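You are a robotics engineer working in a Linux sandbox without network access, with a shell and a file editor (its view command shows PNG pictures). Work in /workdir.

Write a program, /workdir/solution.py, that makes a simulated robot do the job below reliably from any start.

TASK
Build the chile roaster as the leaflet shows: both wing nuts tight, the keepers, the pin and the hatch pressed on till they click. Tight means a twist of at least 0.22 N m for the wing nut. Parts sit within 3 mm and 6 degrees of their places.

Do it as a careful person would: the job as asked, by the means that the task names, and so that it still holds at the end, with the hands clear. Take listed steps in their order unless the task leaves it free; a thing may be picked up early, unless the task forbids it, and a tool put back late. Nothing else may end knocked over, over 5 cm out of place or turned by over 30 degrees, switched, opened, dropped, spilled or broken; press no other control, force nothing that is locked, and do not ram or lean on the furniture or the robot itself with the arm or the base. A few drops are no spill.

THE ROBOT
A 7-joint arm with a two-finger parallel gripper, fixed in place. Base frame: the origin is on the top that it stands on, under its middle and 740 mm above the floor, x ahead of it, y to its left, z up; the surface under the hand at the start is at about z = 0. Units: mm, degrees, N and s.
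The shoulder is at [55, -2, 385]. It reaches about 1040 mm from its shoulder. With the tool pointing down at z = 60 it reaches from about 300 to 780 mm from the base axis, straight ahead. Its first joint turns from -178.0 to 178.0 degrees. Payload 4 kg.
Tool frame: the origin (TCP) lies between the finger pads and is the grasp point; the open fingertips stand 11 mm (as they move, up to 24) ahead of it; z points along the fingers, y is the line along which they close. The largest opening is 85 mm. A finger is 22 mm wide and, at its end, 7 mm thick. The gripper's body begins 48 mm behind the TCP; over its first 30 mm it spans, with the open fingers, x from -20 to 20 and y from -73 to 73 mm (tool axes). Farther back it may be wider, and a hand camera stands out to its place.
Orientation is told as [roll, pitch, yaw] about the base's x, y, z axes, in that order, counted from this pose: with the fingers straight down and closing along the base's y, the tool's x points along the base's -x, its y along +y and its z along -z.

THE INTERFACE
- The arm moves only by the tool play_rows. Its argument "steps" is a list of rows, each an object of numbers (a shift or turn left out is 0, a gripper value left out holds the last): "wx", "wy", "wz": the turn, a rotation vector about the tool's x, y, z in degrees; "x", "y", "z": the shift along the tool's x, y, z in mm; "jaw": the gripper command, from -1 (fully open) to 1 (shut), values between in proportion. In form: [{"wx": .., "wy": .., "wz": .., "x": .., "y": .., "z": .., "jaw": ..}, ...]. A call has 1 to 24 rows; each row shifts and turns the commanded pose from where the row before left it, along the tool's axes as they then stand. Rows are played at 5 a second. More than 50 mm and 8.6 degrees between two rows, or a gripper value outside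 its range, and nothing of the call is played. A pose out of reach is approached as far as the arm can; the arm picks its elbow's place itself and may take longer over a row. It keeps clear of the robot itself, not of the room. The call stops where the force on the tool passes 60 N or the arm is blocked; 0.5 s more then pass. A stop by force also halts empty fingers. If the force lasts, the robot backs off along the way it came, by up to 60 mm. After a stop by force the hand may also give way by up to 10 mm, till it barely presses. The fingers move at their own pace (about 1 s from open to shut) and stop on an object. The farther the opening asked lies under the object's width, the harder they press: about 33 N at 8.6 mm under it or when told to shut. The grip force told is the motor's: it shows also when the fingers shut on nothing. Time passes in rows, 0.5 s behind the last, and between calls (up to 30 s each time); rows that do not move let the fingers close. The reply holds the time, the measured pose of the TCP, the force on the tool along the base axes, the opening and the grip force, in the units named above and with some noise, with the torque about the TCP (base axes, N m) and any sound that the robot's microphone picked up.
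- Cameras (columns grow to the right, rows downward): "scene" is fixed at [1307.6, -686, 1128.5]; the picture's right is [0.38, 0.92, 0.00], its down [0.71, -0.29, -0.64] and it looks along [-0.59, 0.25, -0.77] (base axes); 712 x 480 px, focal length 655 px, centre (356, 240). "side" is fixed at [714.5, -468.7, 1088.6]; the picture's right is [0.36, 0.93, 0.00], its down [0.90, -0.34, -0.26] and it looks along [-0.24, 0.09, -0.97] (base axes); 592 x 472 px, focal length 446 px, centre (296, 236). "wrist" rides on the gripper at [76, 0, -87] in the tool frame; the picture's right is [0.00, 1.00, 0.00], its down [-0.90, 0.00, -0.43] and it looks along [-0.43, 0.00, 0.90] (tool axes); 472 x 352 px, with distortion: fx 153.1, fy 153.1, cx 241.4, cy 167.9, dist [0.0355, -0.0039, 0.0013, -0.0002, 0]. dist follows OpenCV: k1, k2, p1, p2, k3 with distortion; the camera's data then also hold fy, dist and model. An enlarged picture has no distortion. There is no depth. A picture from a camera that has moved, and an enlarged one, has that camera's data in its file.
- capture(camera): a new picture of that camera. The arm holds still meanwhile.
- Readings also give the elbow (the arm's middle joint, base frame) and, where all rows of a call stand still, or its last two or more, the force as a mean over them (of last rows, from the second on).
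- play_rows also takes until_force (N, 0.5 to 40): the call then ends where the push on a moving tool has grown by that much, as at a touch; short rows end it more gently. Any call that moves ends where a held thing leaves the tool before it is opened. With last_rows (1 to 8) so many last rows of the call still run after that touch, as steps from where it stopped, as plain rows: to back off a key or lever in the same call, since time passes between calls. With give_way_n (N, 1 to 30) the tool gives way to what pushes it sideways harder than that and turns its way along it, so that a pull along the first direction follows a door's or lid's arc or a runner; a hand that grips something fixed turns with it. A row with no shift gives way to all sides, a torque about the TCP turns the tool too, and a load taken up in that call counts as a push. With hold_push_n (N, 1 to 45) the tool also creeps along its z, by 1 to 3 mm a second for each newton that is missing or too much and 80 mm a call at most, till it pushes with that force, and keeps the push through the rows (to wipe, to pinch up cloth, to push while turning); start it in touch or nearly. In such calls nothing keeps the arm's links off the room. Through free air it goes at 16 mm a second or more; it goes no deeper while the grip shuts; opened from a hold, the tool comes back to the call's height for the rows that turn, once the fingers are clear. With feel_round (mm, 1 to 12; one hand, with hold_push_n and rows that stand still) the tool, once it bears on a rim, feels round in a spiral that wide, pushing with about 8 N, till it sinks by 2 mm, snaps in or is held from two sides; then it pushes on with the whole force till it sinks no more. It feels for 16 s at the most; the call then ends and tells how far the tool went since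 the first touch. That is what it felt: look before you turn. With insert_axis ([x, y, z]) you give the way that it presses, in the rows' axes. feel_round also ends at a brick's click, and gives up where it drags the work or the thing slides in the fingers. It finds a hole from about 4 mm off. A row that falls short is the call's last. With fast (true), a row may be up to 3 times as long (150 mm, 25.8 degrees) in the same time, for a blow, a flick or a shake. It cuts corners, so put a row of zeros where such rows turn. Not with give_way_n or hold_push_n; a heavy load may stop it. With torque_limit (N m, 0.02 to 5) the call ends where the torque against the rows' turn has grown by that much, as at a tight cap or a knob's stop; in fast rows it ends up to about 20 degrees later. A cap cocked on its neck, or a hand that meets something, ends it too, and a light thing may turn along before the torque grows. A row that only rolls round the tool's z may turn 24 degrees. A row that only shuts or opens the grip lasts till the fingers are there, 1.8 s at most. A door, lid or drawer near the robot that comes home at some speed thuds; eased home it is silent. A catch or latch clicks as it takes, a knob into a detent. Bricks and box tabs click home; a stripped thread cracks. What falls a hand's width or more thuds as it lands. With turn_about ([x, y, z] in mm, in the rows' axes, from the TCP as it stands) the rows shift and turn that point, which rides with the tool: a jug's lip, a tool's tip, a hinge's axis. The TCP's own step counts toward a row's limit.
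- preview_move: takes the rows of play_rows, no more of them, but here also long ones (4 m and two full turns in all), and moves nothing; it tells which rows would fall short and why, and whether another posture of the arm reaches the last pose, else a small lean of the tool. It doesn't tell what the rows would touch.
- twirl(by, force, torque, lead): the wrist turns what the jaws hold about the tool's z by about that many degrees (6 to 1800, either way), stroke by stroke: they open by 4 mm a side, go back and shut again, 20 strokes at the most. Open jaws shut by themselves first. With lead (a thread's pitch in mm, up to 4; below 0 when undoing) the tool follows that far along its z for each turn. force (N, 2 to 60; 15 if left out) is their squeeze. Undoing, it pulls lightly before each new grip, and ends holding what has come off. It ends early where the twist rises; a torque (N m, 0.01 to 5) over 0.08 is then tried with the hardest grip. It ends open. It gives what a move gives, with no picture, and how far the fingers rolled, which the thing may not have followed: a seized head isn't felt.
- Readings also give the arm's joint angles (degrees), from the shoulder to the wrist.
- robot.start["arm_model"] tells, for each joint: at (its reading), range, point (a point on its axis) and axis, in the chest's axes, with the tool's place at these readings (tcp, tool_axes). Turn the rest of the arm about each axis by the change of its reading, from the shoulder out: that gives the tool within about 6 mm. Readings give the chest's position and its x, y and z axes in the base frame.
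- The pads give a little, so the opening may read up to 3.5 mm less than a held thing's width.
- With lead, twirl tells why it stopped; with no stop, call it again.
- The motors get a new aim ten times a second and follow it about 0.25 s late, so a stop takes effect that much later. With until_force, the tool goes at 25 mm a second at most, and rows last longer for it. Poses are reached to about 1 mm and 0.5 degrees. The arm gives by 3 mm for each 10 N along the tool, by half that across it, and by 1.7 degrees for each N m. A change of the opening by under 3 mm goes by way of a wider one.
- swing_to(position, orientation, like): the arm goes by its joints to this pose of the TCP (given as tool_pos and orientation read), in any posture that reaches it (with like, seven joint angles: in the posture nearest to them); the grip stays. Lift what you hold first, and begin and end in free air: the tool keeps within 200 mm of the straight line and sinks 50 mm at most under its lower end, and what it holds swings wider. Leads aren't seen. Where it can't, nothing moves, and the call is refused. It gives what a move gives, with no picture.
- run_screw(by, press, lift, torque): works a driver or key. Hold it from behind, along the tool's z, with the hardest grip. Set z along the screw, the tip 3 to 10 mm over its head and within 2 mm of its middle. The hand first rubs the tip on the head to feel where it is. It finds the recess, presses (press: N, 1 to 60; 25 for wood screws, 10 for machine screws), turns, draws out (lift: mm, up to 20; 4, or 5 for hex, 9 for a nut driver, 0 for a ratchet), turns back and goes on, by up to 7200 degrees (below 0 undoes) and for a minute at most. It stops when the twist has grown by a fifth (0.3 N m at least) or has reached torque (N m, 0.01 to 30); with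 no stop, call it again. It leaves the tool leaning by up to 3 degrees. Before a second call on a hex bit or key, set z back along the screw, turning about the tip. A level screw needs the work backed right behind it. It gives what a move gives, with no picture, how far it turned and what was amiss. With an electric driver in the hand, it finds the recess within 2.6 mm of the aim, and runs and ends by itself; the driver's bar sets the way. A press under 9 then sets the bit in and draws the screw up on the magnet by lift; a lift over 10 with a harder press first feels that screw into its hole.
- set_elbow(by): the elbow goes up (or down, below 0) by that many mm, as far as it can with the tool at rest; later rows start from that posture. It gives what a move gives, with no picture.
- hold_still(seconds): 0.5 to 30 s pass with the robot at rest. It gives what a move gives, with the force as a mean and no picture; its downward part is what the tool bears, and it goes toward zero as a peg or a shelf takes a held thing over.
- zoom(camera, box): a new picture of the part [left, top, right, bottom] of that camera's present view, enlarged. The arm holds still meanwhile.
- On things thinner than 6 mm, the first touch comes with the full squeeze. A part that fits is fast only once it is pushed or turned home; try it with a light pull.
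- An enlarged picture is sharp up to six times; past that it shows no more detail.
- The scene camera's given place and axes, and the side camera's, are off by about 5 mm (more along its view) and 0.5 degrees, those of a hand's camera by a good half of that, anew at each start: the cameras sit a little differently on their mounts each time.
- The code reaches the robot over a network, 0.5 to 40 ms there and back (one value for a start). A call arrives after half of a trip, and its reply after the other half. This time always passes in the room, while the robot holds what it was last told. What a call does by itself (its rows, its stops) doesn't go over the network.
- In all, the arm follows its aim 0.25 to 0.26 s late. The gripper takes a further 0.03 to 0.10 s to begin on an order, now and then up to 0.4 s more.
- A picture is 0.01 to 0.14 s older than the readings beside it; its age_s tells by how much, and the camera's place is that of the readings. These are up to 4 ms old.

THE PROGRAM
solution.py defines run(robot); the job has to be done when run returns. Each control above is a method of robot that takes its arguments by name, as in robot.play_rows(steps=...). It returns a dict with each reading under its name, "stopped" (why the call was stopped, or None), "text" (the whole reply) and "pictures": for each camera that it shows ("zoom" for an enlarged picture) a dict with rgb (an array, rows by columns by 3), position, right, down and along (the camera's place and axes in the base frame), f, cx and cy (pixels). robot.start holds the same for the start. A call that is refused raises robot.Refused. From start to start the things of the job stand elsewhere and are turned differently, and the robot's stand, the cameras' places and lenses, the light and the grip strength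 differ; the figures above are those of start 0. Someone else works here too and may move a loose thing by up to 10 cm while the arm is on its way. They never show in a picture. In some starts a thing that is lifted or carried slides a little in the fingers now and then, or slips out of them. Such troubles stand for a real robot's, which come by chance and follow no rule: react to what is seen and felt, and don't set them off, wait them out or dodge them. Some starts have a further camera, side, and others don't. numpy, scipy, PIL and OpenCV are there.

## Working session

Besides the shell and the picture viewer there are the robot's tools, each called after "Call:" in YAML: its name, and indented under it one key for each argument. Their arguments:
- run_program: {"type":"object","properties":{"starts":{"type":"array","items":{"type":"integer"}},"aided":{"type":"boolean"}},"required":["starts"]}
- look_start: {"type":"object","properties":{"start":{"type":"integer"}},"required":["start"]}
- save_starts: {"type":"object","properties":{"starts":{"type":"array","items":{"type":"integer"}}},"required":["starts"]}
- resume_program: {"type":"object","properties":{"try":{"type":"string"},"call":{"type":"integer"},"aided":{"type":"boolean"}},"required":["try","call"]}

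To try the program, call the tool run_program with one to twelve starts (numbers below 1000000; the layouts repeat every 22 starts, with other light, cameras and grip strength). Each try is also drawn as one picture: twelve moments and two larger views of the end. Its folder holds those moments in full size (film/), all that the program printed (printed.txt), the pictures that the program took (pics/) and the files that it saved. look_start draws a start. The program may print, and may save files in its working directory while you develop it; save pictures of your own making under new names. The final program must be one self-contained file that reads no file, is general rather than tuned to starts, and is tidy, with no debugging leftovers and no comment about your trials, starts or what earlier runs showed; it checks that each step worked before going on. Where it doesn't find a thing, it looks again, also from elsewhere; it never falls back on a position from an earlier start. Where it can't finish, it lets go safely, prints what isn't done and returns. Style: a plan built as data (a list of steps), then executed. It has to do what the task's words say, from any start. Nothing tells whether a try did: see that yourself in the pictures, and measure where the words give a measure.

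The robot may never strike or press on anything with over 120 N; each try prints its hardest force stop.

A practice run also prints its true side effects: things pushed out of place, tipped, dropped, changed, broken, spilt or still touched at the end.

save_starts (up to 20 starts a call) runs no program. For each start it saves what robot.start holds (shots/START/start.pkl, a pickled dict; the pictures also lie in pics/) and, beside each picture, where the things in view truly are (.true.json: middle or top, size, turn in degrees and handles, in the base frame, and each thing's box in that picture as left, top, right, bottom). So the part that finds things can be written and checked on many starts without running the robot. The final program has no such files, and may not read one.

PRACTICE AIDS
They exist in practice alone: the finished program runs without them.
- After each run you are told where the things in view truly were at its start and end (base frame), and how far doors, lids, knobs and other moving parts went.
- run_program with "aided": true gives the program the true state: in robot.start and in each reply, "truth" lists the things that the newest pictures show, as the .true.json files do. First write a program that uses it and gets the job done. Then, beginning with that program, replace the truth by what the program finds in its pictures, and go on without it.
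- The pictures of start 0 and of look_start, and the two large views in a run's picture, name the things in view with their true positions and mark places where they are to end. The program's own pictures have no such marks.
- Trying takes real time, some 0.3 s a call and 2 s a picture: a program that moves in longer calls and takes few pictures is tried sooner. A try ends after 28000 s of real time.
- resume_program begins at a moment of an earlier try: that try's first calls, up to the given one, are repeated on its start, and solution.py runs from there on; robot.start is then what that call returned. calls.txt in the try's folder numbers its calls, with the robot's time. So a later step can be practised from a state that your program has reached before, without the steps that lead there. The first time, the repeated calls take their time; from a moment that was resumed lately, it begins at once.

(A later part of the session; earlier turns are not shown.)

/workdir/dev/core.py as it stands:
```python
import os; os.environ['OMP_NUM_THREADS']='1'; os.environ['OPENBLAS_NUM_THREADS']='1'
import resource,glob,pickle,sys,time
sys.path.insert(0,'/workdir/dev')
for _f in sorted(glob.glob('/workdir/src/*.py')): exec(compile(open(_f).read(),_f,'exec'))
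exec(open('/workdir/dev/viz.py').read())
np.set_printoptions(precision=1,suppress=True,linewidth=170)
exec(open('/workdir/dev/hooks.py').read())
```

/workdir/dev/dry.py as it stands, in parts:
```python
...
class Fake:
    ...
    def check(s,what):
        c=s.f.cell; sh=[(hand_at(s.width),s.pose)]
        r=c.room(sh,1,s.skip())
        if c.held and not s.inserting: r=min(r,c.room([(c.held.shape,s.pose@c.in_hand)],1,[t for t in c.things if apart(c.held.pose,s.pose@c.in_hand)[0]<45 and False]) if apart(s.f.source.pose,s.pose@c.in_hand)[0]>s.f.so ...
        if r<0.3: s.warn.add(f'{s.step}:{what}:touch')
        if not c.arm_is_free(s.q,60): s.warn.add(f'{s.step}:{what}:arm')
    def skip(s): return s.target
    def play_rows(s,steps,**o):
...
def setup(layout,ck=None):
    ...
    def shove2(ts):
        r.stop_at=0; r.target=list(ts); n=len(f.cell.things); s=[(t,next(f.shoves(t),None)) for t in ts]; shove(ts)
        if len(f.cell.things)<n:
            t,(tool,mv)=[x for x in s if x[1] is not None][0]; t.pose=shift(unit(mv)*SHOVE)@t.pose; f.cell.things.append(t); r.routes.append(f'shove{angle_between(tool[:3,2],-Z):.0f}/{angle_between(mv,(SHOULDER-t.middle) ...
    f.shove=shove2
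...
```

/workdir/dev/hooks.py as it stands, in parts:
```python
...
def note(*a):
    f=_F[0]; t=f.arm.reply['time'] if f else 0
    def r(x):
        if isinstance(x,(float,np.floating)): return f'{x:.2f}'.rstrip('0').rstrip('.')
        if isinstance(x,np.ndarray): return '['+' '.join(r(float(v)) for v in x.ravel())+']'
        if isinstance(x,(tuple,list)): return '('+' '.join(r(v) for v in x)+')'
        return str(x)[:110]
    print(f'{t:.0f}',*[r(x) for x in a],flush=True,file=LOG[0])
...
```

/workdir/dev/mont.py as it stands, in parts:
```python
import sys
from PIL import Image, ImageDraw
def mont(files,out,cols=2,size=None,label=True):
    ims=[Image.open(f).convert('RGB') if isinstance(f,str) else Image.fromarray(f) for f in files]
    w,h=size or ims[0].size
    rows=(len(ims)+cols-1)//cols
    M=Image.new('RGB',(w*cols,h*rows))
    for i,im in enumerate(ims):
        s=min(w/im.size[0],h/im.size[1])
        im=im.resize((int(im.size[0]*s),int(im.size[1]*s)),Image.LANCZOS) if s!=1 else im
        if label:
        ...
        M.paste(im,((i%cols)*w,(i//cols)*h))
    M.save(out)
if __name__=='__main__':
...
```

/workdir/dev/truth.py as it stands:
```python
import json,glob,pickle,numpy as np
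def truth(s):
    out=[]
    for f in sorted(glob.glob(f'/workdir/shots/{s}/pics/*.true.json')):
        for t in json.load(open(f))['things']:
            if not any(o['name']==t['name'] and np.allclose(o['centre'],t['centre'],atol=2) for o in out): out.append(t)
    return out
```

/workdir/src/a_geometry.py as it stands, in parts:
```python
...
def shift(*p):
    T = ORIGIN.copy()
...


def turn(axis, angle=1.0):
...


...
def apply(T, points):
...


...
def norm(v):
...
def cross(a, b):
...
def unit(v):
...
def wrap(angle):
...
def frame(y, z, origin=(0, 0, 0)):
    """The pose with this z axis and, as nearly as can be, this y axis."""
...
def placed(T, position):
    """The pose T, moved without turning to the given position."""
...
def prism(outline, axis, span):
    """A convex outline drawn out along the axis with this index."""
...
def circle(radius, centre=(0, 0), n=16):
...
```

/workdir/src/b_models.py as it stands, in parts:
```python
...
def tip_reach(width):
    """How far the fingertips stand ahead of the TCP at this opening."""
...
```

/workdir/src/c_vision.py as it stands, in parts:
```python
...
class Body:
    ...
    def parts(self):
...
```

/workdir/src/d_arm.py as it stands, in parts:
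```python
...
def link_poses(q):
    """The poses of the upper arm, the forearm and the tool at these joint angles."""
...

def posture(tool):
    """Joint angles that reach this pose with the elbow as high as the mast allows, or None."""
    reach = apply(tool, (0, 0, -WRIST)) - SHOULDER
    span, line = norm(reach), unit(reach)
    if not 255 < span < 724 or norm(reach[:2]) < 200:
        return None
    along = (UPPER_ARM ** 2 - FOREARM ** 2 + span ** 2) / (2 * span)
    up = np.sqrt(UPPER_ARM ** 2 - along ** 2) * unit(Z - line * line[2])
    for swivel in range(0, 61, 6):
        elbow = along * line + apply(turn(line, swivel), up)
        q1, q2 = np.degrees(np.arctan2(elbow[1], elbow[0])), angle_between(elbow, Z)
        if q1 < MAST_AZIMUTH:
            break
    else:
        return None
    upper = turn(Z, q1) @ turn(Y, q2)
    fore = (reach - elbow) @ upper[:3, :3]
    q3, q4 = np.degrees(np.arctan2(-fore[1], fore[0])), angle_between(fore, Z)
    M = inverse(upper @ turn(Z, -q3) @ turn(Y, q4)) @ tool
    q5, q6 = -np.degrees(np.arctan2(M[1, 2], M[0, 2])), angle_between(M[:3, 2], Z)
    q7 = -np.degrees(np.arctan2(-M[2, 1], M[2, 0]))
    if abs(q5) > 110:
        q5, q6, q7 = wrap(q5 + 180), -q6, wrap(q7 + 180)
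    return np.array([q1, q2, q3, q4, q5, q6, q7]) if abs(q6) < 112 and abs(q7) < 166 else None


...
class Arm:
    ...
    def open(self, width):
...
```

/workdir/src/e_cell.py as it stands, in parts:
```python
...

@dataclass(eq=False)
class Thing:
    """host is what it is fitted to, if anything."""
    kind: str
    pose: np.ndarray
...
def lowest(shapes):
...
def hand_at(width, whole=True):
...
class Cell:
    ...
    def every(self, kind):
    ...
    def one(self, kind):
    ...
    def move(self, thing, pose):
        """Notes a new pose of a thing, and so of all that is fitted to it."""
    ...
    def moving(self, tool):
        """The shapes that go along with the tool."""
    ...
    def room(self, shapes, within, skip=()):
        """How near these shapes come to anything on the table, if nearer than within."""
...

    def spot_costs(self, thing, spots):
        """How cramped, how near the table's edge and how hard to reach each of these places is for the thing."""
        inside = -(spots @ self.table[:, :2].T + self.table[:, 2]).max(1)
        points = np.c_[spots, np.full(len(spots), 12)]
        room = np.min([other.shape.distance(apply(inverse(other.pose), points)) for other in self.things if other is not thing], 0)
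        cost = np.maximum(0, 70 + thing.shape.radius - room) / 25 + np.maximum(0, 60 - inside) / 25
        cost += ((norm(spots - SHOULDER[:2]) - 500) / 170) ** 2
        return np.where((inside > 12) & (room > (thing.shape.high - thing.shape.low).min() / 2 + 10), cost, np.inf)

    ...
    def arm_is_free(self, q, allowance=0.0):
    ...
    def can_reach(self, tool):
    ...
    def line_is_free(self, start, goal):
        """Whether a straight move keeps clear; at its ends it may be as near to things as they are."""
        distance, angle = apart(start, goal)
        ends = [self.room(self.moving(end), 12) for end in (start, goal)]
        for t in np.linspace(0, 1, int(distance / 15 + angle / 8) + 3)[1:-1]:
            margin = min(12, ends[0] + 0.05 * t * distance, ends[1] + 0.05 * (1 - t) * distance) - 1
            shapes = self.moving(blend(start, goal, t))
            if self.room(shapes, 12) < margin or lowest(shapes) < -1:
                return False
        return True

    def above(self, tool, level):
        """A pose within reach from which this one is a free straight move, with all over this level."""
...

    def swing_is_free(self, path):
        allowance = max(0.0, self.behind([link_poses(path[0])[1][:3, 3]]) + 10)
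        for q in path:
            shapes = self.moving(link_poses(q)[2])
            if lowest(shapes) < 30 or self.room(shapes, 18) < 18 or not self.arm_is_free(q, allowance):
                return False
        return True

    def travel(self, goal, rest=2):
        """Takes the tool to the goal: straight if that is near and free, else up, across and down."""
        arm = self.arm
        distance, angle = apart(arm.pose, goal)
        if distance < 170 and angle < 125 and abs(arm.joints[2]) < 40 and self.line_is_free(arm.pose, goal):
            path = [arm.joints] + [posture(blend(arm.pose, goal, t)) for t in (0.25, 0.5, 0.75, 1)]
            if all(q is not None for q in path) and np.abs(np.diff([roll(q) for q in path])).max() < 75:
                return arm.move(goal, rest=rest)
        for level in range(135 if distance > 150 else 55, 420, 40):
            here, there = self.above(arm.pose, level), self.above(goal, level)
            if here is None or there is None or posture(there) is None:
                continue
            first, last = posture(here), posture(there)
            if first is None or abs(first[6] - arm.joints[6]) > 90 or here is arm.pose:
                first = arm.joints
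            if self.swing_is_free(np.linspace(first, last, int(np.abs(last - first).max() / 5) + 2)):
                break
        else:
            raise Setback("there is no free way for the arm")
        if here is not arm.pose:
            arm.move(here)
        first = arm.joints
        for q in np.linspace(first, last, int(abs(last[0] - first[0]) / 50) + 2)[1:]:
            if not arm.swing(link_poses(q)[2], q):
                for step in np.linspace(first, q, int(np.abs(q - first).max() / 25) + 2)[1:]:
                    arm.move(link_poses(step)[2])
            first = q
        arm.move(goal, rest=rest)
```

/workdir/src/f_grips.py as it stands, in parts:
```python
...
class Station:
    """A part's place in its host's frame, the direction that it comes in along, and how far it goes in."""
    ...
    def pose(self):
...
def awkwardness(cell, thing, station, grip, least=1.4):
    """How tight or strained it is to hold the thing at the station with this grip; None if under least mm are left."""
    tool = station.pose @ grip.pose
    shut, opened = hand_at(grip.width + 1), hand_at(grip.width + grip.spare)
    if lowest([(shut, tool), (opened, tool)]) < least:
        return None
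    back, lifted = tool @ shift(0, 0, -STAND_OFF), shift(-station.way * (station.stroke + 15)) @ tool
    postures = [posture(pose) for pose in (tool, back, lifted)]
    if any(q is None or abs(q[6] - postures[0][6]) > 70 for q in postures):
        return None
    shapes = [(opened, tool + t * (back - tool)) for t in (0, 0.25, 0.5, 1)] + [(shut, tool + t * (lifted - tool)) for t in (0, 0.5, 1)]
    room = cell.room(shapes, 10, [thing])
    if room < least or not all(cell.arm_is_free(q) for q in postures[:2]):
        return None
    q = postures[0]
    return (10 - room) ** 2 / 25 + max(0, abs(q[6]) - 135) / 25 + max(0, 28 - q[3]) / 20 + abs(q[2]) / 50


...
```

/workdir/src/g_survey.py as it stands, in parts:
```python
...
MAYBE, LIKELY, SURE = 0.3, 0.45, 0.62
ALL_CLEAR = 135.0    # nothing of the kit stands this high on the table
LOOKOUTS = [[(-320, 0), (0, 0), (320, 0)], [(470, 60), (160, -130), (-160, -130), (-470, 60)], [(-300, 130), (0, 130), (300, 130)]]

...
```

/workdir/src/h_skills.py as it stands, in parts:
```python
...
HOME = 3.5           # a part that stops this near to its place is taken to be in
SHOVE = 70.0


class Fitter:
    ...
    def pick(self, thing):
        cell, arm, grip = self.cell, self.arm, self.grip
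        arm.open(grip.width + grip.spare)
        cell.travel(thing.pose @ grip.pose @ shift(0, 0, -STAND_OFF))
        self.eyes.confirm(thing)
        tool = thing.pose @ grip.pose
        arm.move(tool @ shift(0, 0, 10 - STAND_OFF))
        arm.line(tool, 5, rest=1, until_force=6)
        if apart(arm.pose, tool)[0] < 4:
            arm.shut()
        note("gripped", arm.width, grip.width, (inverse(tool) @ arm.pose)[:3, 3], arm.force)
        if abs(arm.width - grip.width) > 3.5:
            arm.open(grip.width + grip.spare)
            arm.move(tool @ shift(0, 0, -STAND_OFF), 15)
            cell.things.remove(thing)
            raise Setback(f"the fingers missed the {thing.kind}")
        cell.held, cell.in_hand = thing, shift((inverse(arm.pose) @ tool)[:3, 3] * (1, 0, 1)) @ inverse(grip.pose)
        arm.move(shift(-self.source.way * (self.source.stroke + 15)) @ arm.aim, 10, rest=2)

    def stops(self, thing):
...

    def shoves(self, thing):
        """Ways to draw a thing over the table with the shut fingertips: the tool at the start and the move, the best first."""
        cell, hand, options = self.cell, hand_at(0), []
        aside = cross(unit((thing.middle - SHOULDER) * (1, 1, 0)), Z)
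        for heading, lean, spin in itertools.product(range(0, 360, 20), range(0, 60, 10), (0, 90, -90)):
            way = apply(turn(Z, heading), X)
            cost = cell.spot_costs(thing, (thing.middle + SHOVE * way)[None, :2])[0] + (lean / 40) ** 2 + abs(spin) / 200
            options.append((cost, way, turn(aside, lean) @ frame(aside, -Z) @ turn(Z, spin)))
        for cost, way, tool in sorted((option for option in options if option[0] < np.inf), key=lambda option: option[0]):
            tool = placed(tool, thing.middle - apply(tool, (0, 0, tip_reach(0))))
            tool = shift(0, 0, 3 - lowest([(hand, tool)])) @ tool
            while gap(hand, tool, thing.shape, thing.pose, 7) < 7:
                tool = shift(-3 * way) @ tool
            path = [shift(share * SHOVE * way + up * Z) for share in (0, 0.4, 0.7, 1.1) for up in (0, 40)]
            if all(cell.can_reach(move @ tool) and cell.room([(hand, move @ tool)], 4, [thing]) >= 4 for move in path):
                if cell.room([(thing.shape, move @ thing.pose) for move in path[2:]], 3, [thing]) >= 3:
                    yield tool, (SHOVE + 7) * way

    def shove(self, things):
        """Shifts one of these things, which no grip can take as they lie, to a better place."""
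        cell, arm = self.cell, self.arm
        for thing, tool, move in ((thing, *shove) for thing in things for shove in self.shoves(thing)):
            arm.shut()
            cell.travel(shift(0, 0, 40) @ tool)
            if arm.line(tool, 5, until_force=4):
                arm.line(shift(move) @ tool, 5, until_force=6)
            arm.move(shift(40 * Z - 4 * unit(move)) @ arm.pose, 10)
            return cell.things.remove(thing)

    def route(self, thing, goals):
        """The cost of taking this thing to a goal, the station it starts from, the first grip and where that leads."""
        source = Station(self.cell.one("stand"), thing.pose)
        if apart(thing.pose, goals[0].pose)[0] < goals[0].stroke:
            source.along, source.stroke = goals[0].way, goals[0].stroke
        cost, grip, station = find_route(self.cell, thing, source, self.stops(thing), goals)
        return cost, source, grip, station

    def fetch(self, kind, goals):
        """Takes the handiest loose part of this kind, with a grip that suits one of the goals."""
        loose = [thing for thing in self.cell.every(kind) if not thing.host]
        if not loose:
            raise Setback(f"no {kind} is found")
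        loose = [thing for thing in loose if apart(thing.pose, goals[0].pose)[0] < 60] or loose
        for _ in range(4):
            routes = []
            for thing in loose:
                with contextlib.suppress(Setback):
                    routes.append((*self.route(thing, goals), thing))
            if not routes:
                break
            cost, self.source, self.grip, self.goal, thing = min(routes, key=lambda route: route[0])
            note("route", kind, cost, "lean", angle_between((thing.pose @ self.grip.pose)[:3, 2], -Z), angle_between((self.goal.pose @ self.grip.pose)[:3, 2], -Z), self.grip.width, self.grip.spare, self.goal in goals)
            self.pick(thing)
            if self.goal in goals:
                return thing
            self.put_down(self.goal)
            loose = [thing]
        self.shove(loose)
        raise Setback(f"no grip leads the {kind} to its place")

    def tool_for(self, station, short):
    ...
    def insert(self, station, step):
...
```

```bash
cd /workdir && python - <<'E'
import sys; sys.path.insert(0,'dev'); from ed import *
sub('src/e_cell.py','def spot_costs(self, thing, spots):','def spot_costs(self, thing, spots, margin=12):')
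sub('src/e_cell.py','(inside > 12) &','(inside > margin) &')
cut('src/h_skills.py','    def shoves','    def shove(','''    def shoves(self, thing):
        """Ways to draw a thing over the table with the shut fingertips: the tool at the start and the move, the best first."""
        cell, hand, options = self.cell, hand_at(0), []
        aside = cross(unit((thing.middle - SHOULDER) * (1, 1, 0)), Z)
        for way in np.c_[circle(1, n=18), np.zeros(18)]:
            cost = cell.spot_costs(thing, (thing.middle + SHOVE * way)[None, :2], -30)[0]
            for lean, slant, spin in itertools.product(range(0, 70, 10), (0, -15, 15, -30, 30), (0, 90, -90)):
                tool = turn(Z, slant) @ turn(aside, lean) @ frame(aside, -Z) @ turn(Z, spin)
                options.append((cost + (lean / 40) ** 2 + abs(slant) / 60 + abs(spin) / 200, way, tool))
        for cost, way, tool in sorted((option for option in options if option[0] < np.inf), key=lambda option: option[0]):
            tool = placed(tool, thing.middle - apply(tool, (0, 0, tip_reach(0))))
            tool = shift(0, 0, 3 - lowest([(hand, tool)])) @ tool
            while posture(tool) is not None and gap(hand, tool, thing.shape, thing.pose, 7) < 7:
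                tool = shift(-3 * way) @ tool
            path = [shift(share * SHOVE * way + up * Z) for share in (0, 0.4, 0.7, 1.1) for up in (0, 30)]
            if all(cell.can_reach(move @ tool) and cell.room([(hand, move @ tool)], 4, [thing]) >= 4 for move in path):
                if cell.room([(thing.shape, move @ thing.pose) for move in path[2:]], 3, [thing]) >= 3:
                    yield tool, (SHOVE + 7) * way

''')
sub('src/h_skills.py','cell.travel(shift(0, 0, 40) @ tool)','cell.travel(shift(0, 0, 30) @ tool)')
sub('src/h_skills.py','shift(40 * Z - 4 * unit(move))','shift(30 * Z - 4 * unit(move))')
sub('src/h_skills.py','source = Station(self.cell.one("stand"), thing.pose)','source = Station(self.cell.one("stand"), thing.pose, stroke=10)')
sub('src/e_cell.py','''        for level in range(135 if distance > 150 else 55, 420, 40):''','''        self.come_out()
        for level in range(135 if distance > 150 else 55, 420, 40):''')
sub('src/e_cell.py','''    def swing_is_free''','''    def come_out(self):
        """Where something stands over the hand or its load, moves them level until the way up is free."""
        here = self.arm.pose
        for offset in [(0, 0), *circle(45, n=12), *circle(90, n=12)]:
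            tool = shift(*offset, 0) @ here
            if not any(offset) or self.can_reach(tool) and self.line_is_free(here, tool):
                if self.above(tool, ALL_CLEAR) is not None:
                    return any(offset) and self.arm.move(tool, 10, rest=1)

    def swing_is_free''')
sub('src/e_cell.py','for level in range(135 if distance > 150 else 55, 420, 40):','for level in range(ALL_CLEAR if distance > 150 else 55, 420, 40):')
sub('src/g_survey.py','ALL_CLEAR = 135.0    # nothing of the kit stands this high on the table\n','')
sub('src/e_cell.py','''

@dataclass(eq=False)
class Thing:''','''
ALL_CLEAR = 135      # nothing of the kit stands this high on the table


@dataclass(eq=False)
class Thing:''')
E
(python dev/dry.py 0 1 4  > /tmp/d1.txt 2>&1 &  python dev/dry.py 14 16 3 > /tmp/d2.txt 2>&1; wait); cat /tmp/d1.txt /tmp/d2.txt
```

```text
0 err1.5drum upr:0>0 upr:15>15,0>0 nut:0>0 nut:0>0 spr:0>0 dru:0>0 kee:0>0 [right keeper: no grip leads the keeper to its place] cra:0>0 pin:60>30,45>45(9s) hat:0>0 sim 354
1 err1.4holder upr:0>0 upr:0>0 nut:0>0 nut:0>0 spr:shove40/2,30>30,0>0 dru:0>0 kee:0>0 kee:15>15 cra:15>15 pin:0>0 hat:0>0 sim 360
4 err2.1keeper upr:0>0 upr:0>0 nut:0>0 nut:0>0 spr:30>30,0>0 dru:0>0 kee:0>0 kee:15>15 [crank: there is no free way for the arm](18s) pin:0>0 hat:15>15 sim 377
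14 err1.7crank upr:0>0 upr:15>15 nut:0>0 nut:0>0 spr:shove40/17,shove20/18,0>0 dru:0>0 kee:0>0 kee:0>0 cra:15>15 pin:0>0 hat:0>0 sim 345
16 err3.6crank upr:0>0 upr:0>0 nut:0>0 nut:30>30 spr:0>0 dru:0>0 kee:0>0 kee:0>0 cra:11>2,30>61,33>45(11s) pin:0>0 hat:30>30 sim 385 crank:move/come_out:touch crank:unreach
3 err1.0hatch upr:0>0 upr:45>45 nut:0>0 nut:0>0 spr:0>0 dru:0>0 kee:0>0 kee:0>0 cra:15>15 pin:0>0 hat:0>0 sim 339 drum:move/pick:touch
```

```bash
cd /workdir && python dev/dry.py 4 -v 2>&1 | tail -32 | cut -c1-200; cat > dev/t_x.py <<'E'
__name__='x'; exec(open('/workdir/dev/dry.py').read())
r,f=setup(0); c=f.cell; t=max(c.every('keeper'),key=lambda t:norm(t.middle)); h=c.one('holder')
c.things=[x for x in c.things if x.kind not in('drum','upright')]
ways=np.c_[circle(1, n=18), np.zeros(18)]
print(c.spot_costs(t,(t.middle+SHOVE*ways)[:,:2],-30)); print(-((t.middle+SHOVE*ways)[:,:2] @ c.table[:, :2].T + c.table[:, 2]).max(1))
aside = cross(unit((t.middle - SHOULDER) * (1, 1, 0)), Z); hand=hand_at(0)
for k,way in enumerate(ways):
  n=collections.Counter()
  for lean, slant, spin in itertools.product(range(30, 80, 5), range(-40,41,10), (0, 90, -90)):
    tool = turn(Z, slant) @ turn(aside, lean) @ frame(aside, -Z) @ turn(Z, spin)
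    tool = placed(tool, t.middle - apply(tool, (0, 0, tip_reach(0))))
    tool = shift(0, 0, 3 - lowest([(hand, tool)])) @ tool
    while posture(tool) is not None and gap(hand, tool, t.shape, t.pose, 7) < 7: tool = shift(-3 * way) @ tool
    if c.can_reach(tool):
        far=-1
        for d in range(0,80,10):
            if not(c.can_reach(shift(d*way)@tool) and c.room([(hand,shift(d*way)@tool)],4,[t])>=4): break
            far=d
        n[far]+=1
  print(10+20*k,sorted(n.items()))
E
python dev/t_x.py
```

```text
286 route crank 32.05 lean 30.07 60.72 18.4 22 False
295 gripped 18.4 18.4 [0 0 0] [0 0 0]
306 route crank 10.69 lean 54.63 64.39 18.4 22 True
313 gripped 18.4 18.4 [-0 0 0] [0 0 0]
Traceback (most recent call last):
  File "/workdir/dev/dry.py", line 87, in <module>
    with contextlib.suppress(Again): st.do(f); break
                                     ~~~~~^^^
  File "/workdir/src/j_plan.py", line 31, in do
    fitter.mount(self)
    ~~~~~~~~~~~~^^^^^^
  File "/workdir/src/h_skills.py", line 209, in mount
    self.insert(station, step)
    ~~~~~~~~~~~^^^^^^^^^^^^^^^
  File "/workdir/src/h_skills.py", line 196, in insert
    self.bring(station)
    ~~~~~~~~~~^^^^^^^^^
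  File "/workdir/src/h_skills.py", line 131, in bring
    cell.travel(self.tool_for(station, station.stroke + 14))
    ~~~~~~~~~~~^^^^^^^^^^^^^^^^^^^^^^^^^^^^^^^^^^^^^^^^^^^^^
  File "/workdir/src/e_cell.py", line 183, in travel
    raise Setback("there is no free way for the arm")
Setback: there is no free way for the arm
320 route pin 1.33 lean 0.02 0.1 14 22 True
331 gripped 14 14 [0 -0 0] [0 0 0]
340 over (18 [0 -0 0])
347 sits 0 0 (snap)
348 route hatch 1.92 lean 15.02 14.91 20 22 True
358 gripped 20 20 [0 -0 0] [0 0 0]
371 over (11 [-0 -0 -0])
377 sits 0 0 (snap)
4 err2.1keeper upr:0>0 upr:0>0 nut:0>0 nut:0>0 spr:30>30,0>0 dru:0>0 kee:0>0 kee:15>15 [crank: there is no free way for the arm](19s) pin:0>0 hat:15>15 sim 377
[inf inf inf inf inf 9.8 inf inf inf inf inf inf inf inf inf inf inf inf]
[-66.4 -70.  -65.2 -52.5 -33.5 -10.4  13.9  36.5  32.8   9.7 -14.6 -37.2 -55.2 -66.6 -70.  -64.9 -52.  -54.7]
10 [(-1, 142)]
30 [(-1, 143)]
50 [(-1, 145)]
70 [(-1, 137)]
90 [(-1, 113), (0, 2), (10, 1)]
110 [(-1, 82), (0, 2), (10, 1)]
130 [(-1, 38)]
150 [(-1, 12)]
170 [(-1, 14)]
190 [(-1, 25), (0, 4), (10, 3), (20, 1), (40, 1)]
210 [(-1, 62), (0, 6), (10, 12), (20, 5), (40, 1)]
230 [(-1, 94), (0, 9), (10, 16), (20, 4), (30, 3), (40, 1)]
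250 [(-1, 119), (0, 14), (10, 7), (20, 4), (30, 2)]
270 [(-1, 130), (0, 9), (10, 5), (20, 1), (30, 1)]
290 [(-1, 136), (0, 7), (10, 2), (30, 1)]
310 [(-1, 142), (0, 1), (10, 1)]
330 [(-1, 143)]
350 [(-1, 143)]
```

```bash
cd /workdir && python - <<'E'
import sys; sys.path.insert(0,'dev'); from ed import *
sub('src/h_skills.py','''        for way in np.c_[circle(1, n=18), np.zeros(18)]:
            cost = cell.spot_costs(thing, (thing.middle + SHOVE * way)[None, :2], -30)[0]
            for lean, slant, spin in itertools.product(range(0, 70, 10), (0, -15, 15, -30, 30), (0, 90, -90)):
                tool = turn(Z, slant) @ turn(aside, lean) @ frame(aside, -Z) @ turn(Z, spin)
                options.append((cost + (lean / 40) ** 2 + abs(slant) / 60 + abs(spin) / 200, way, tool))
        for cost, way, tool in sorted((option for option in options if option[0] < np.inf), key=lambda option: option[0]):
''','''        for move in prism([*circle(75, n=18), *circle(30, n=18)], 2, [0]):
            cost = cell.spot_costs(thing, (thing.middle + move)[None, :2], -30)[0]
            for lean, slant, spin in itertools.product(range(0, 70, 10), (0, -15, 15, -30, 30), (0, 90, -90)) if cost < np.inf else ():
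                tool = turn(Z, slant) @ turn(aside, lean) @ frame(aside, -Z) @ turn(Z, spin)
                options.append((cost + (lean / 40) ** 2 + abs(slant) / 60 + abs(spin) / 200, move, tool))
        for _, move, tool in sorted(options, key=lambda option: option[0]):
''')
cut('src/h_skills.py','''                tool = shift(-3 * way) @ tool''','    def shove(','''                tool = shift(-3 * unit(move)) @ tool
            path = [shift(share * move + up * Z) for share in (0, 0.4, 0.7, 1) for up in (0, 30)]
            if all(cell.can_reach(step @ tool) and cell.room([(hand, step @ tool)], 4, [thing]) >= 4 for step in path):
                if cell.room([(thing.shape, step @ thing.pose) for step in path[2:]], 3, [thing]) >= 3:
                    yield tool, move

''')
sub('src/h_skills.py','SHOVE = 70.0\n','')
sub('dev/dry.py','shift(unit(mv)*SHOVE)','shift(mv-7*unit(mv))')
sub('dev/dry.py','for _ in range(4):\n                    with','for _ in range(7):\n                    with')
E
cat > dev/t_x.py <<'E'
__name__='x'; exec(open('/workdir/dev/dry.py').read())
r,f=setup(4); c=f.cell; LOG[0]=open('/dev/null','w')
try:
  for st in PLAN[1:]:
    if isinstance(st,Tighten): f.parts[st.name]=1
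    else: st.do(f)
except Setback:
  goal=f.tool_for(f.goal,f.goal.stroke+14); print(goal.round(2),posture(goal),f.arm.joints, f.arm.pose.round(2))
  for level in range(135,420,40):
    here,there=c.above(f.arm.pose,level),c.above(goal,level); print(level,here is not None and posture(here),there is not None and posture(there))
    if here is not None and there is not None:
        for q in np.linspace(posture(here),posture(there),12):
            sh=c.moving(link_poses(q)[2]); print('   ',lowest(sh).round(),c.room(sh,18),c.arm_is_free(q))
E
python dev/t_x.py & python dev/dry.py 0; wait
```

```text
[[ -0.8  -0.    0.5 279.4]
 [ -0.5   0.5  -0.7 309.6]
 [ -0.2  -0.9  -0.4  65.7]
 [  0.    0.    0.    1. ]] [80.8 76.3 -5.8 79.7 41.9 85.9 86.5] [ 30.9  64.1  -0.  109.  -58.4 -50.8  -5.5] [[  0.4  -0.5   0.8 649.5]
 [ -0.4  -0.8  -0.3 114.7]
 [  0.8  -0.2  -0.6  77.6]
 [  0.    0.    0.    1. ]]
135 [ 30.9  48.4   0.  112.7 -68.  -45.3   8.9] [80.4 64.1 -6.6 85.6 41.  91.1 90.1]
    135.0 18 True
    91.0 8.41143 True
    53.0 -23.748302 True
    22.0 -13.178127 True
    -2.0 18 True
    -17.0 18 True
    -22.0 -7.3869624 True
    -15.0 -3.9289079 True
    6.0 -0.44718456 True
    38.0 -5.785635 True
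    81.0 13.093895 True
    135.0 18 True
175 [  30.9   42.9   -0.   112.7  106.7   43.5 -163.7] [80.1 59.5 -6.9 86.7 40.8 93.9 92.2]
    175.0 18 True
    164.0 18 True
    155.0 18 True
    154.0 18 True
    162.0 18 True
    178.0 18 True
    193.0 18 True
    177.0 18 True
    165.0 18 True
    162.0 18 True
    175.0 18 True
    175.0 18 True
215 [  30.9   37.7   -0.   111.9  100.4   42.1 -155.1] [79.9 55.1 -7.3 87.2 40.6 97.  94.5]
    215.0 18 True
    203.0 18 True
    193.0 18 True
    191.0 18 True
    198.0 18 True
    214.0 18 True
    228.0 18 True
    214.0 18 True
    204.0 18 True
    201.0 18 True
    215.0 18 True
    215.0 18 True
255 [  30.9   32.8    0.   110.4   93.2   41.3 -145.6] [ 79.7  50.9  -7.7  86.9  40.7 100.5  97.2]
    255.0 18 True
    241.0 18 True
    230.0 18 True
    227.0 18 True
    234.0 18 True
    249.0 18 True
    262.0 18 True
    251.0 18 True
    241.0 18 True
    240.0 18 True
    254.0 18 True
    255.0 18 True
295 [  30.9   28.4    0.   108.1   85.7   41.4 -135.5] [ 79.5  47.1  -8.1  86.   41.  104.3 100.2]
    295.0 18 True
    279.0 18 True
    266.0 18 True
    263.0 18 True
    269.0 18 True
    283.0 18 True
    296.0 18 True
    288.0 18 True
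    279.0 18 True
    278.0 18 True
    293.0 18 True
    295.0 18 True
335 [  30.9   24.5   -0.   105.2   78.1   42.4 -125.4] [ 79.2  43.5  -8.5  84.3  41.6 108.4 103.5]
    335.0 18 True
    316.0 18 True
    302.0 18 True
    298.0 18 True
    303.0 18 True
    318.0 18 True
    329.0 18 True
    324.0 18 True
    317.0 18 True
    317.0 18 True
    331.0 18 True
    335.0 18 True
375 [  30.9   21.2    0.   101.6   71.1   44.2 -115.7] [ 82.2  44.4   0.   73.3  42.5 111.9 115.3]
    375.0 18 True
    356.0 18 True
    343.0 18 True
    340.0 18 True
    347.0 18 True
    364.0 18 True
    374.0 18 True
    367.0 18 True
    361.0 18 True
    360.0 18 True
    374.0 18 True
    375.0 18 True
415 [  30.9   18.5   -0.    97.4   64.7   46.8 -106.6] [ 78.3  34.2  -0.   85.1  44.9 108.4 116.8]
    415.0 18 True
    391.0 18 True
    375.0 18 True
    370.0 18 True
    376.0 18 True
    392.0 18 True
    401.0 18 True
    399.0 18 True
    394.0 18 True
    396.0 18 True
    410.0 18 True
    415.0 18 True
0 err1.5drum upr:0>0 upr:15>15,0>0 nut:0>0 nut:0>0 spr:0>0 dru:0>0 kee:0>0 [right keeper: no grip leads the keeper to its place](24s) cra:0>0 pin:60>30,45>45(8s) hat:0>0 sim 354
```

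```bash
cd /workdir && python - <<'E'
import sys; sys.path.insert(0,'dev'); from ed import *
sub('src/d_arm.py','''    if abs(q5) > 110:
        q5, q6, q7 = wrap(q5 + 180), -q6, wrap(q7 + 180)
    return np.array([q1, q2, q3, q4, q5, q6, q7]) if abs(q6) < 112 and abs(q7) < 166 else None
''','''    q = np.array([q1, q2, q3, q4, q5, q6, q7])
    q = flipped(q) if abs(q5) > 110 else q
    return q if abs(q[5]) < 112 and abs(q[6]) < 166 else None
''')
sub('src/d_arm.py','''def posture(tool):''','''def flipped(q):
    """The other posture of the wrist that gives the same pose."""
    return np.r_[q[:4], wrap(q[4] + 180), -q[5], wrap(q[6] + 180)]


def posture(tool):''')
sub('src/e_cell.py','''            if first is None or abs(first[6] - arm.joints[6]) > 90 or here is arm.pose:
                first = arm.joints
''','''            if first is None or here is arm.pose:
                first = arm.joints
            first = min(first, flipped(first), key=lambda q: norm(q - arm.joints))
''')
sub('dev/dry.py',"                s.q=q\n","                s.q=min(q,flipped(q),key=lambda x:norm(x-s.q))\n")
sub('dev/dry.py',"if r<0.3: s.warn.add(f'{s.step}:{what}:touch')","if r<0.3:\n            s.warn.add(f'{s.step}:{what}:touch')\n            note('TOUCH',what,r,[(t.kind,gap(*sh[0],t.shape,t.pose,3),c.held and gap(c.held.shape,s.pose@c.in_hand,t.shape,t.pose,3)) for t in c.things if t is not c.held and min(gap(*sh[0],t.shape,t.pose,3),gap(c.held.shape,s.pose@c.in_hand,t.shape,t.pose,3) if c.held else 3)<1])")
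E
python dev/dry.py 4 16 -v 2>&1 | grep -E "TOUCH|err" | cut -c1-250 | head -20 & python dev/dry.py 3 12 -v | grep -E "TOUCH|err" | cut -c1-250 | head; wait
```

```text
163 TOUCH move/pick -0.61 ((stand 3 -0.61))
3 err1.0hatch upr:0>0 upr:45>45 nut:0>0 nut:0>0 spr:0>0 dru:0>0 kee:0>0 kee:0>0 cra:15>15 pin:0>0 hat:0>0 sim 339 drum:move/pick:touch
172 TOUCH move/pick -4.78 ((stand 3 -4.78))
174 TOUCH move/come_out -4.78 ((stand 3 -4.78))
174 TOUCH move/come_out -4.78 ((stand 3 -4.78))
174 TOUCH move/come_out -4.79 ((stand 3 -4.79))
174 TOUCH move/come_out -4.79 ((stand 3 -4.79))
174 TOUCH move/come_out -4.79 ((stand 3 -4.79))
174 TOUCH move/come_out -4.79 ((stand 3 -4.79))
174 TOUCH move/come_out -4.78 ((stand 3 -4.78) (holder 3 -2.02))
327 TOUCH move/bring -0.39 ((holder -0.39 3))
328 TOUCH push/slide_home -0.58 ((holder -0.58 3))
328 TOUCH push/slide_home 0.08 ((holder 0.08 3))
4 err2.1keeper upr:0>0 upr:0>0 nut:0>0 nut:0>0 spr:30>30,0>0 dru:0>0 kee:0>0 kee:15>15 cra:9>2,30>61,55>64(20s) pin:0>0 hat:15>15 sim 406 crank:move/bring:touch crank:push/slide_home:touch crank:unreach
244 TOUCH move/come_out -5.3 ((holder 0.25 -5.3))
244 TOUCH move/come_out -6.57 ((holder -2.18 -6.57))
244 TOUCH move/come_out -5.28 ((holder -1.32 -5.28))
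244 TOUCH move/come_out -4.36 ((holder -4.36 -3.49))
16 err3.6crank upr:0>0 upr:0>0 nut:0>0 nut:30>30 spr:0>0 dru:0>0 kee:0>0 kee:0>0 cra:11>2,30>61,33>45(10s) pin:0>0 hat:30>30 sim 385 crank:move/come_out:touch crank:unreach
```

```bash
cd /workdir && python - <<'E'
import sys; sys.path.insert(0,'dev'); from ed import *
sub('src/h_skills.py','thing.pose, stroke=10)','thing.pose, stroke=6)')
sub('src/h_skills.py','''        arm.move(shift(-self.source.way * (self.source.stroke + 15)) @ arm.aim, 10, rest=2)
''','''        lifts = [shift(-self.source.way * (self.source.stroke + extra)) @ arm.aim for extra in (15, 7, 0)]
        arm.move(max(lifts, key=lambda lift: cell.room(cell.moving(lift), 5)), 10, rest=2)
''')
cut('src/e_cell.py','    def come_out','    def swing_is_free','''    def come_out(self):
        """Where something stands over the hand or its load, moves them level until the way up is free."""
        here = self.arm.pose
        if self.above(here, ALL_CLEAR) is None:
            for offset in prism([*circle(30, n=12), *circle(60, n=12), *circle(100, n=12)], 2, [0]):
                tool = shift(offset) @ here
                if self.can_reach(tool) and self.room(self.moving(tool), 6) >= 6 and self.line_is_free(here, tool):
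                    if self.above(tool, ALL_CLEAR) is not None:
                        return self.arm.move(tool, 10, rest=1)

''')
sub('src/e_cell.py','int(distance / 15 + angle / 8) + 3','int(distance / 9 + angle / 8) + 3')
sub('src/f_grips.py','''    shapes = [(opened, tool + t * (back - tool)) for t in (0, 0.25, 0.5, 1)] + [(shut, tool + t * (lifted - tool)) for t in (0, 0.5, 1)]
''','''    shapes = [(opened, tool + t * (back - tool)) for t in (0, 0.2, 0.4, 0.7, 1)]
    shapes += [(shut, tool + t * (lifted - tool)) for t in np.linspace(0, 1, int(station.stroke / 10) + 3)]
''')
E
python dev/dry.py 4 16 15 -v 2>&1 | grep -E "TOUCH|err" | cut -c1-250 | head -20 & python dev/dry.py 3 12 19 -v | grep -E "TOUCH|err" | cut -c1-250 | head -20; wait
```

```text
3 err1.0hatch upr:0>0 upr:45>45 nut:0>0 nut:0>0 spr:0>0 dru:0>0 kee:0>0 kee:0>0 cra:15>15 pin:0>0 hat:0>0 sim 340
12 err1.8hatch upr:0>0 upr:0>0 nut:0>0 nut:0>0 spr:30>30,0>0 [drum: there is no free way for the arm] kee:15>15 kee:15>15 cra:15>15 pin:0>0 hat:0>0 sim 332
19 err1.1hatch upr:0>0 upr:0>0 nut:0>0 nut:0>0 spr:15>15 dru:0>0 kee:0>0 kee:0>0 cra:0>0 pin:45>45 hat:0>0 sim 342
4 err2.1keeper upr:0>0 upr:0>0 nut:0>0 nut:0>0 spr:30>30,0>0 dru:0>0 kee:0>0 kee:15>15 cra:9>2,30>61,55>64(25s) pin:0>0 hat:15>15 sim 406
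16 err3.6crank upr:0>0 upr:0>0 nut:0>0 nut:30>30 spr:0>0 dru:0>0 kee:0>0 kee:0>0 [crank: there is no free way for the arm] pin:0>0 hat:30>30 sim 302
15 err1.2keeper upr:0>0 upr:30>30 nut:0>0 nut:0>0 spr:0>0 dru:0>0 kee:0>0 kee:0>0 cra:15>15 pin:45>45 hat:15>15 sim 340Traceback (most recent call last):
  File "/workdir/dev/dry.py", line 89, in <module>
    with contextlib.suppress(Again): st.do(f); break
                                     ~~~~~^^^
  File "/workdir/src/j_plan.py", line 31, in do
    fitter.mount(self)
    ~~~~~~~~~~~~^^^^^^
  File "/workdir/src/h_skills.py", line 209, in mount
    self.insert(station, step)
    ~~~~~~~~~~~^^^^^^^^^^^^^^^
  File "/workdir/src/h_skills.py", line 196, in insert
    self.bring(station)
    ~~~~~~~~~~^^^^^^^^^
  File "/workdir/src/h_skills.py", line 131, in bring
    cell.travel(self.tool_for(station, station.stroke + 14))
    ~~~~~~~~~~~^^^^^^^^^^^^^^^^^^^^^^^^^^^^^^^^^^^^^^^^^^^^^
  File "/workdir/src/e_cell.py", line 185, in travel
    raise Setback("there is no free way for the arm")
Setback: there is no free way for the arm
```

```bash
cd /workdir && cat > dev/t_x.py <<'E'
__name__='x'; exec(open('/workdir/dev/dry.py').read())
L=int(sys.argv[1])
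r,f=setup(L); c=f.cell; LOG[0]=open('/dev/null','w')
try:
  for st in PLAN[1:]:
    if isinstance(st,Tighten): f.parts[st.name]=1
    else: st.do(f)
except Setback:
  here=f.arm.pose; print(here.round(2),f.arm.joints,c.held.middle,(here@c.in_hand).round(2),f.grip.width)
  def near(tool): return [(t.kind,[round(float(gap(*m,t.shape,t.pose,30)),1) for m in c.moving(tool)]) for t in c.things if t is not c.held and min(gap(*m,t.shape,t.pose,30) for m in c.moving(tool))<30]
  print(near(here), c.above(here,135) is not None)
  for offset in prism([*circle(30, n=12), *circle(60, n=12), *circle(100, n=12)], 2, [0]):
    tool = shift(offset) @ here
    print(offset,c.can_reach(tool),near(tool),c.line_is_free(here,tool),c.above(tool,135) is not None)
E
python dev/t_x.py 12 > /tmp/a.txt & python dev/t_x.py 16 > /tmp/b.txt; wait; cat /tmp/a.txt /tmp/b.txt | grep -v "False False$" | cut -c1-170; python dev/mont.py /tmp/m.jpg 2 900 620 shots/12/pics/*scene.png runs/036_start78/survey.jpg
```

```text
[[  0.   -1.    0.  284.8]
 [ -1.   -0.    0.  147.8]
 [ -0.   -0.   -1.  102.6]
 [  0.    0.    0.    1. ]] [  33.3   35.9    0.   140.1   -0.6    3.9 -121.4] [208.4 146.1  45.7] [[ -1.    0.   -0.  226.1]
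 [ -0.   -1.   -0.  146.5]
 [ -0.   -0.    1.   58.7]
 [  0.    0.    0.    1. ]] 12.6
[('stand', [30.0, 7.2])] False
[29.   7.8  0. ] True [('stand', [30.0, 7.2])] True False
[21.2 21.2  0. ] True [('stand', [30.0, 7.2])] True False
[ 7.8 29.   0. ] True [('stand', [30.0, 7.2]), ('holder', [30.0, 29.0])] True False
[-7.8 29.   0. ] True [('stand', [30.0, 6.5]), ('holder', [30.0, 26.5])] True False
[-21.2  21.2   0. ] True [('stand', [30.0, 3.6])] True False
[-29.    7.8   0. ] False [('stand', [30.0, 3.6])] True False
[-29.   -7.8   0. ] False [('stand', [30.0, 3.6])] True False
[-21.2 -21.2   0. ] False [('stand', [30.0, 3.6])] True False
[ -7.8 -29.    0. ] False [('stand', [30.0, 6.5])] True False
[  7.8 -29.    0. ] True [('stand', [30.0, 7.2]), ('pin', [30.0, 18.4])] True False
[ 21.2 -21.2   0. ] True [('stand', [30.0, 7.2]), ('pin', [30.0, 22.3])] True False
[29.  -7.8  0. ] True [('stand', [30.0, 7.2])] True False
[58.  15.5  0. ] True [('stand', [30.0, 21.8]), ('base', [30.0, 15.6]), ('upright', [30.0, 23.7])] False True
[15.5 58.   0. ] True [('stand', [30.0, 7.2]), ('holder', [30.0, 1.5])] True False
[-15.5  58.    0. ] True [('stand', [30.0, 3.6]), ('holder', [30.0, 0.9])] True False
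[-42.4  42.4   0. ] True [('stand', [30.0, -4.8]), ('holder', [30.0, 14.2])] True False
[-58.   15.5   0. ] False [('stand', [30.0, -20.1])] True True
[-58.  -15.5   0. ] False [('stand', [30.0, -20.3])] True True
[-42.4 -42.4   0. ] False [('stand', [30.0, -5.2])] True False
[-15.5 -58.    0. ] False [('stand', [30.0, 3.6]), ('pin', [30.0, 28.8])] True False
[ 42.4 -42.4   0. ] True [('stand', [30.0, 9.8]), ('pin', [30.0, 3.5])] True True
[ 58.  -15.5   0. ] True [('stand', [30.0, 21.8]), ('base', [30.0, 21.2]), ('upright', [30.0, 26.6]), ('pin', [30.0, 26.5])] False True
[96.6 25.9  0. ] True [('base', [30.0, -1.0]), ('upright', [30.0, -2.9]), ('nut', [30.0, 13.7])] False True
[70.7 70.7  0. ] True [('base', [30.0, 1.8]), ('upright', [20.5, 10.7]), ('nut', [30.0, 13.3])] True True
[25.9 96.6  0. ] True [('stand', [30.0, 26.0]), ('holder', [30.0, 6.0]), ('nut', [30.0, 22.7])] False True
[-25.9  96.6   0. ] True [('stand', [30.0, 12.7]), ('holder', [30.0, -32.4])] True True
[-70.7  70.7   0. ] True [('stand', [30.0, -32.5]), ('holder', [25.4, -10.8])] True True
[-70.7 -70.7   0. ] False [('stand', [30.0, -32.6])] True True
[-25.9 -96.6   0. ] False [('stand', [30.0, -15.4]), ('pin', [30.0, 17.8])] True True
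[ 25.9 -96.6   0. ] True [('stand', [30.0, 7.2]), ('pin', [30.0, -0.3])] True False
[ 70.7 -70.7   0. ] True [('pin', [30.0, -21.5])] True True
[ 96.6 -25.9   0. ] True [('base', [30.0, 16.6]), ('pin', [30.0, 16.8])] False True
[[  0.9   0.4  -0.2 178.5]
 [  0.4  -0.9  -0.1 526.9]
 [ -0.2   0.   -1.   54.1]
 [  0.    0.    0.    1. ]] [ 73.3  60.9  -0.   76.5  -9.1  50.9 -41. ] [165.9 492.3  22.1] [[  0.4  -0.2   0.9 172.7]
 [ -0.9  -0.1   0.4 532. ]
 [  0.   -1.   -0.2  38.2]
 [  0.    0.    0.    1. ]] 15
[('holder', [5.8, 6.4])] False
[29.   7.8  0. ] True [('holder', [27.7, -6.4])] False True
[21.2 21.2  0. ] True [('holder', [28.7, -8.1])] True True
[ 7.8 29.   0. ] True [('holder', [25.1, -6.7])] False True
[-7.8 29.   0. ] True [('holder', [17.4, 1.1])] True True
[-21.2  21.2   0. ] True [('holder', [5.4, 10.4])] True True
[-29.    7.8   0. ] True [('holder', [-6.2, 9.7])] True True
[-29.   -7.8   0. ] True [('holder', [-6.6, 8.3])] True True
[ -7.8 -29.    0. ] True [('holder', [-6.5, -6.5])] True True
[ 21.2 -21.2   0. ] True [('holder', [10.9, -6.4])] True True
[29.  -7.8  0. ] True [('holder', [21.7, -6.6])] True True
[58.  15.5  0. ] True [('holder', [30.0, 14.7])] False True
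[42.4 42.4  0. ] True [('holder', [30.0, 15.9])] False True
[15.5 58.   0. ] True [('holder', [30.0, 5.0])] False True
[-15.5  58.    0. ] True [('holder', [26.1, 18.4])] False True
[-42.4  42.4   0. ] True [('holder', [18.3, 10.6])] False True
[-58.   15.5   0. ] True [('holder', [7.7, 9.3])] False True
[-58.  -15.5   0. ] True [('holder', [-0.7, 0.9])] False True
[-42.4 -42.4   0. ] True [('holder', [-6.2, 11.8])] False True
[-15.5 -58.    0. ] True [('holder', [-6.3, -1.5])] False True
[ 15.5 -58.    0. ] True [('holder', [-5.4, 8.8])] False True
[ 42.4 -42.4   0. ] True [('holder', [19.1, 14.1])] False True
[ 58.  -15.5   0. ] True [('holder', [30.0, 4.0])] False True
[96.6 25.9  0. ] True [] False True
[70.7 70.7  0. ] True [] False True
[25.9 96.6  0. ] True [] False True
[-25.9  96.6   0. ] True [('holder', [30.0, 27.8])] False True
[-70.7  70.7   0. ] True [('holder', [30.0, 16.2])] False True
[-96.6  25.9   0. ] True [('holder', [20.5, 26.9])] False True
[-96.6 -25.9   0. ] True [('holder', [4.7, 4.2])] False True
[-70.7 -70.7   0. ] True [('holder', [0.8, 7.8]), ('pin', [30.0, 26.9])] False True
[-25.9 -96.6   0. ] True [('holder', [-5.8, 15.9])] False True
[ 25.9 -96.6   0. ] True [('holder', [5.6, 30.0])] False True
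[ 70.7 -70.7   0. ] True [('holder', [29.6, 30.0])] False True
[ 96.6 -25.9   0. ] True [] False True
```

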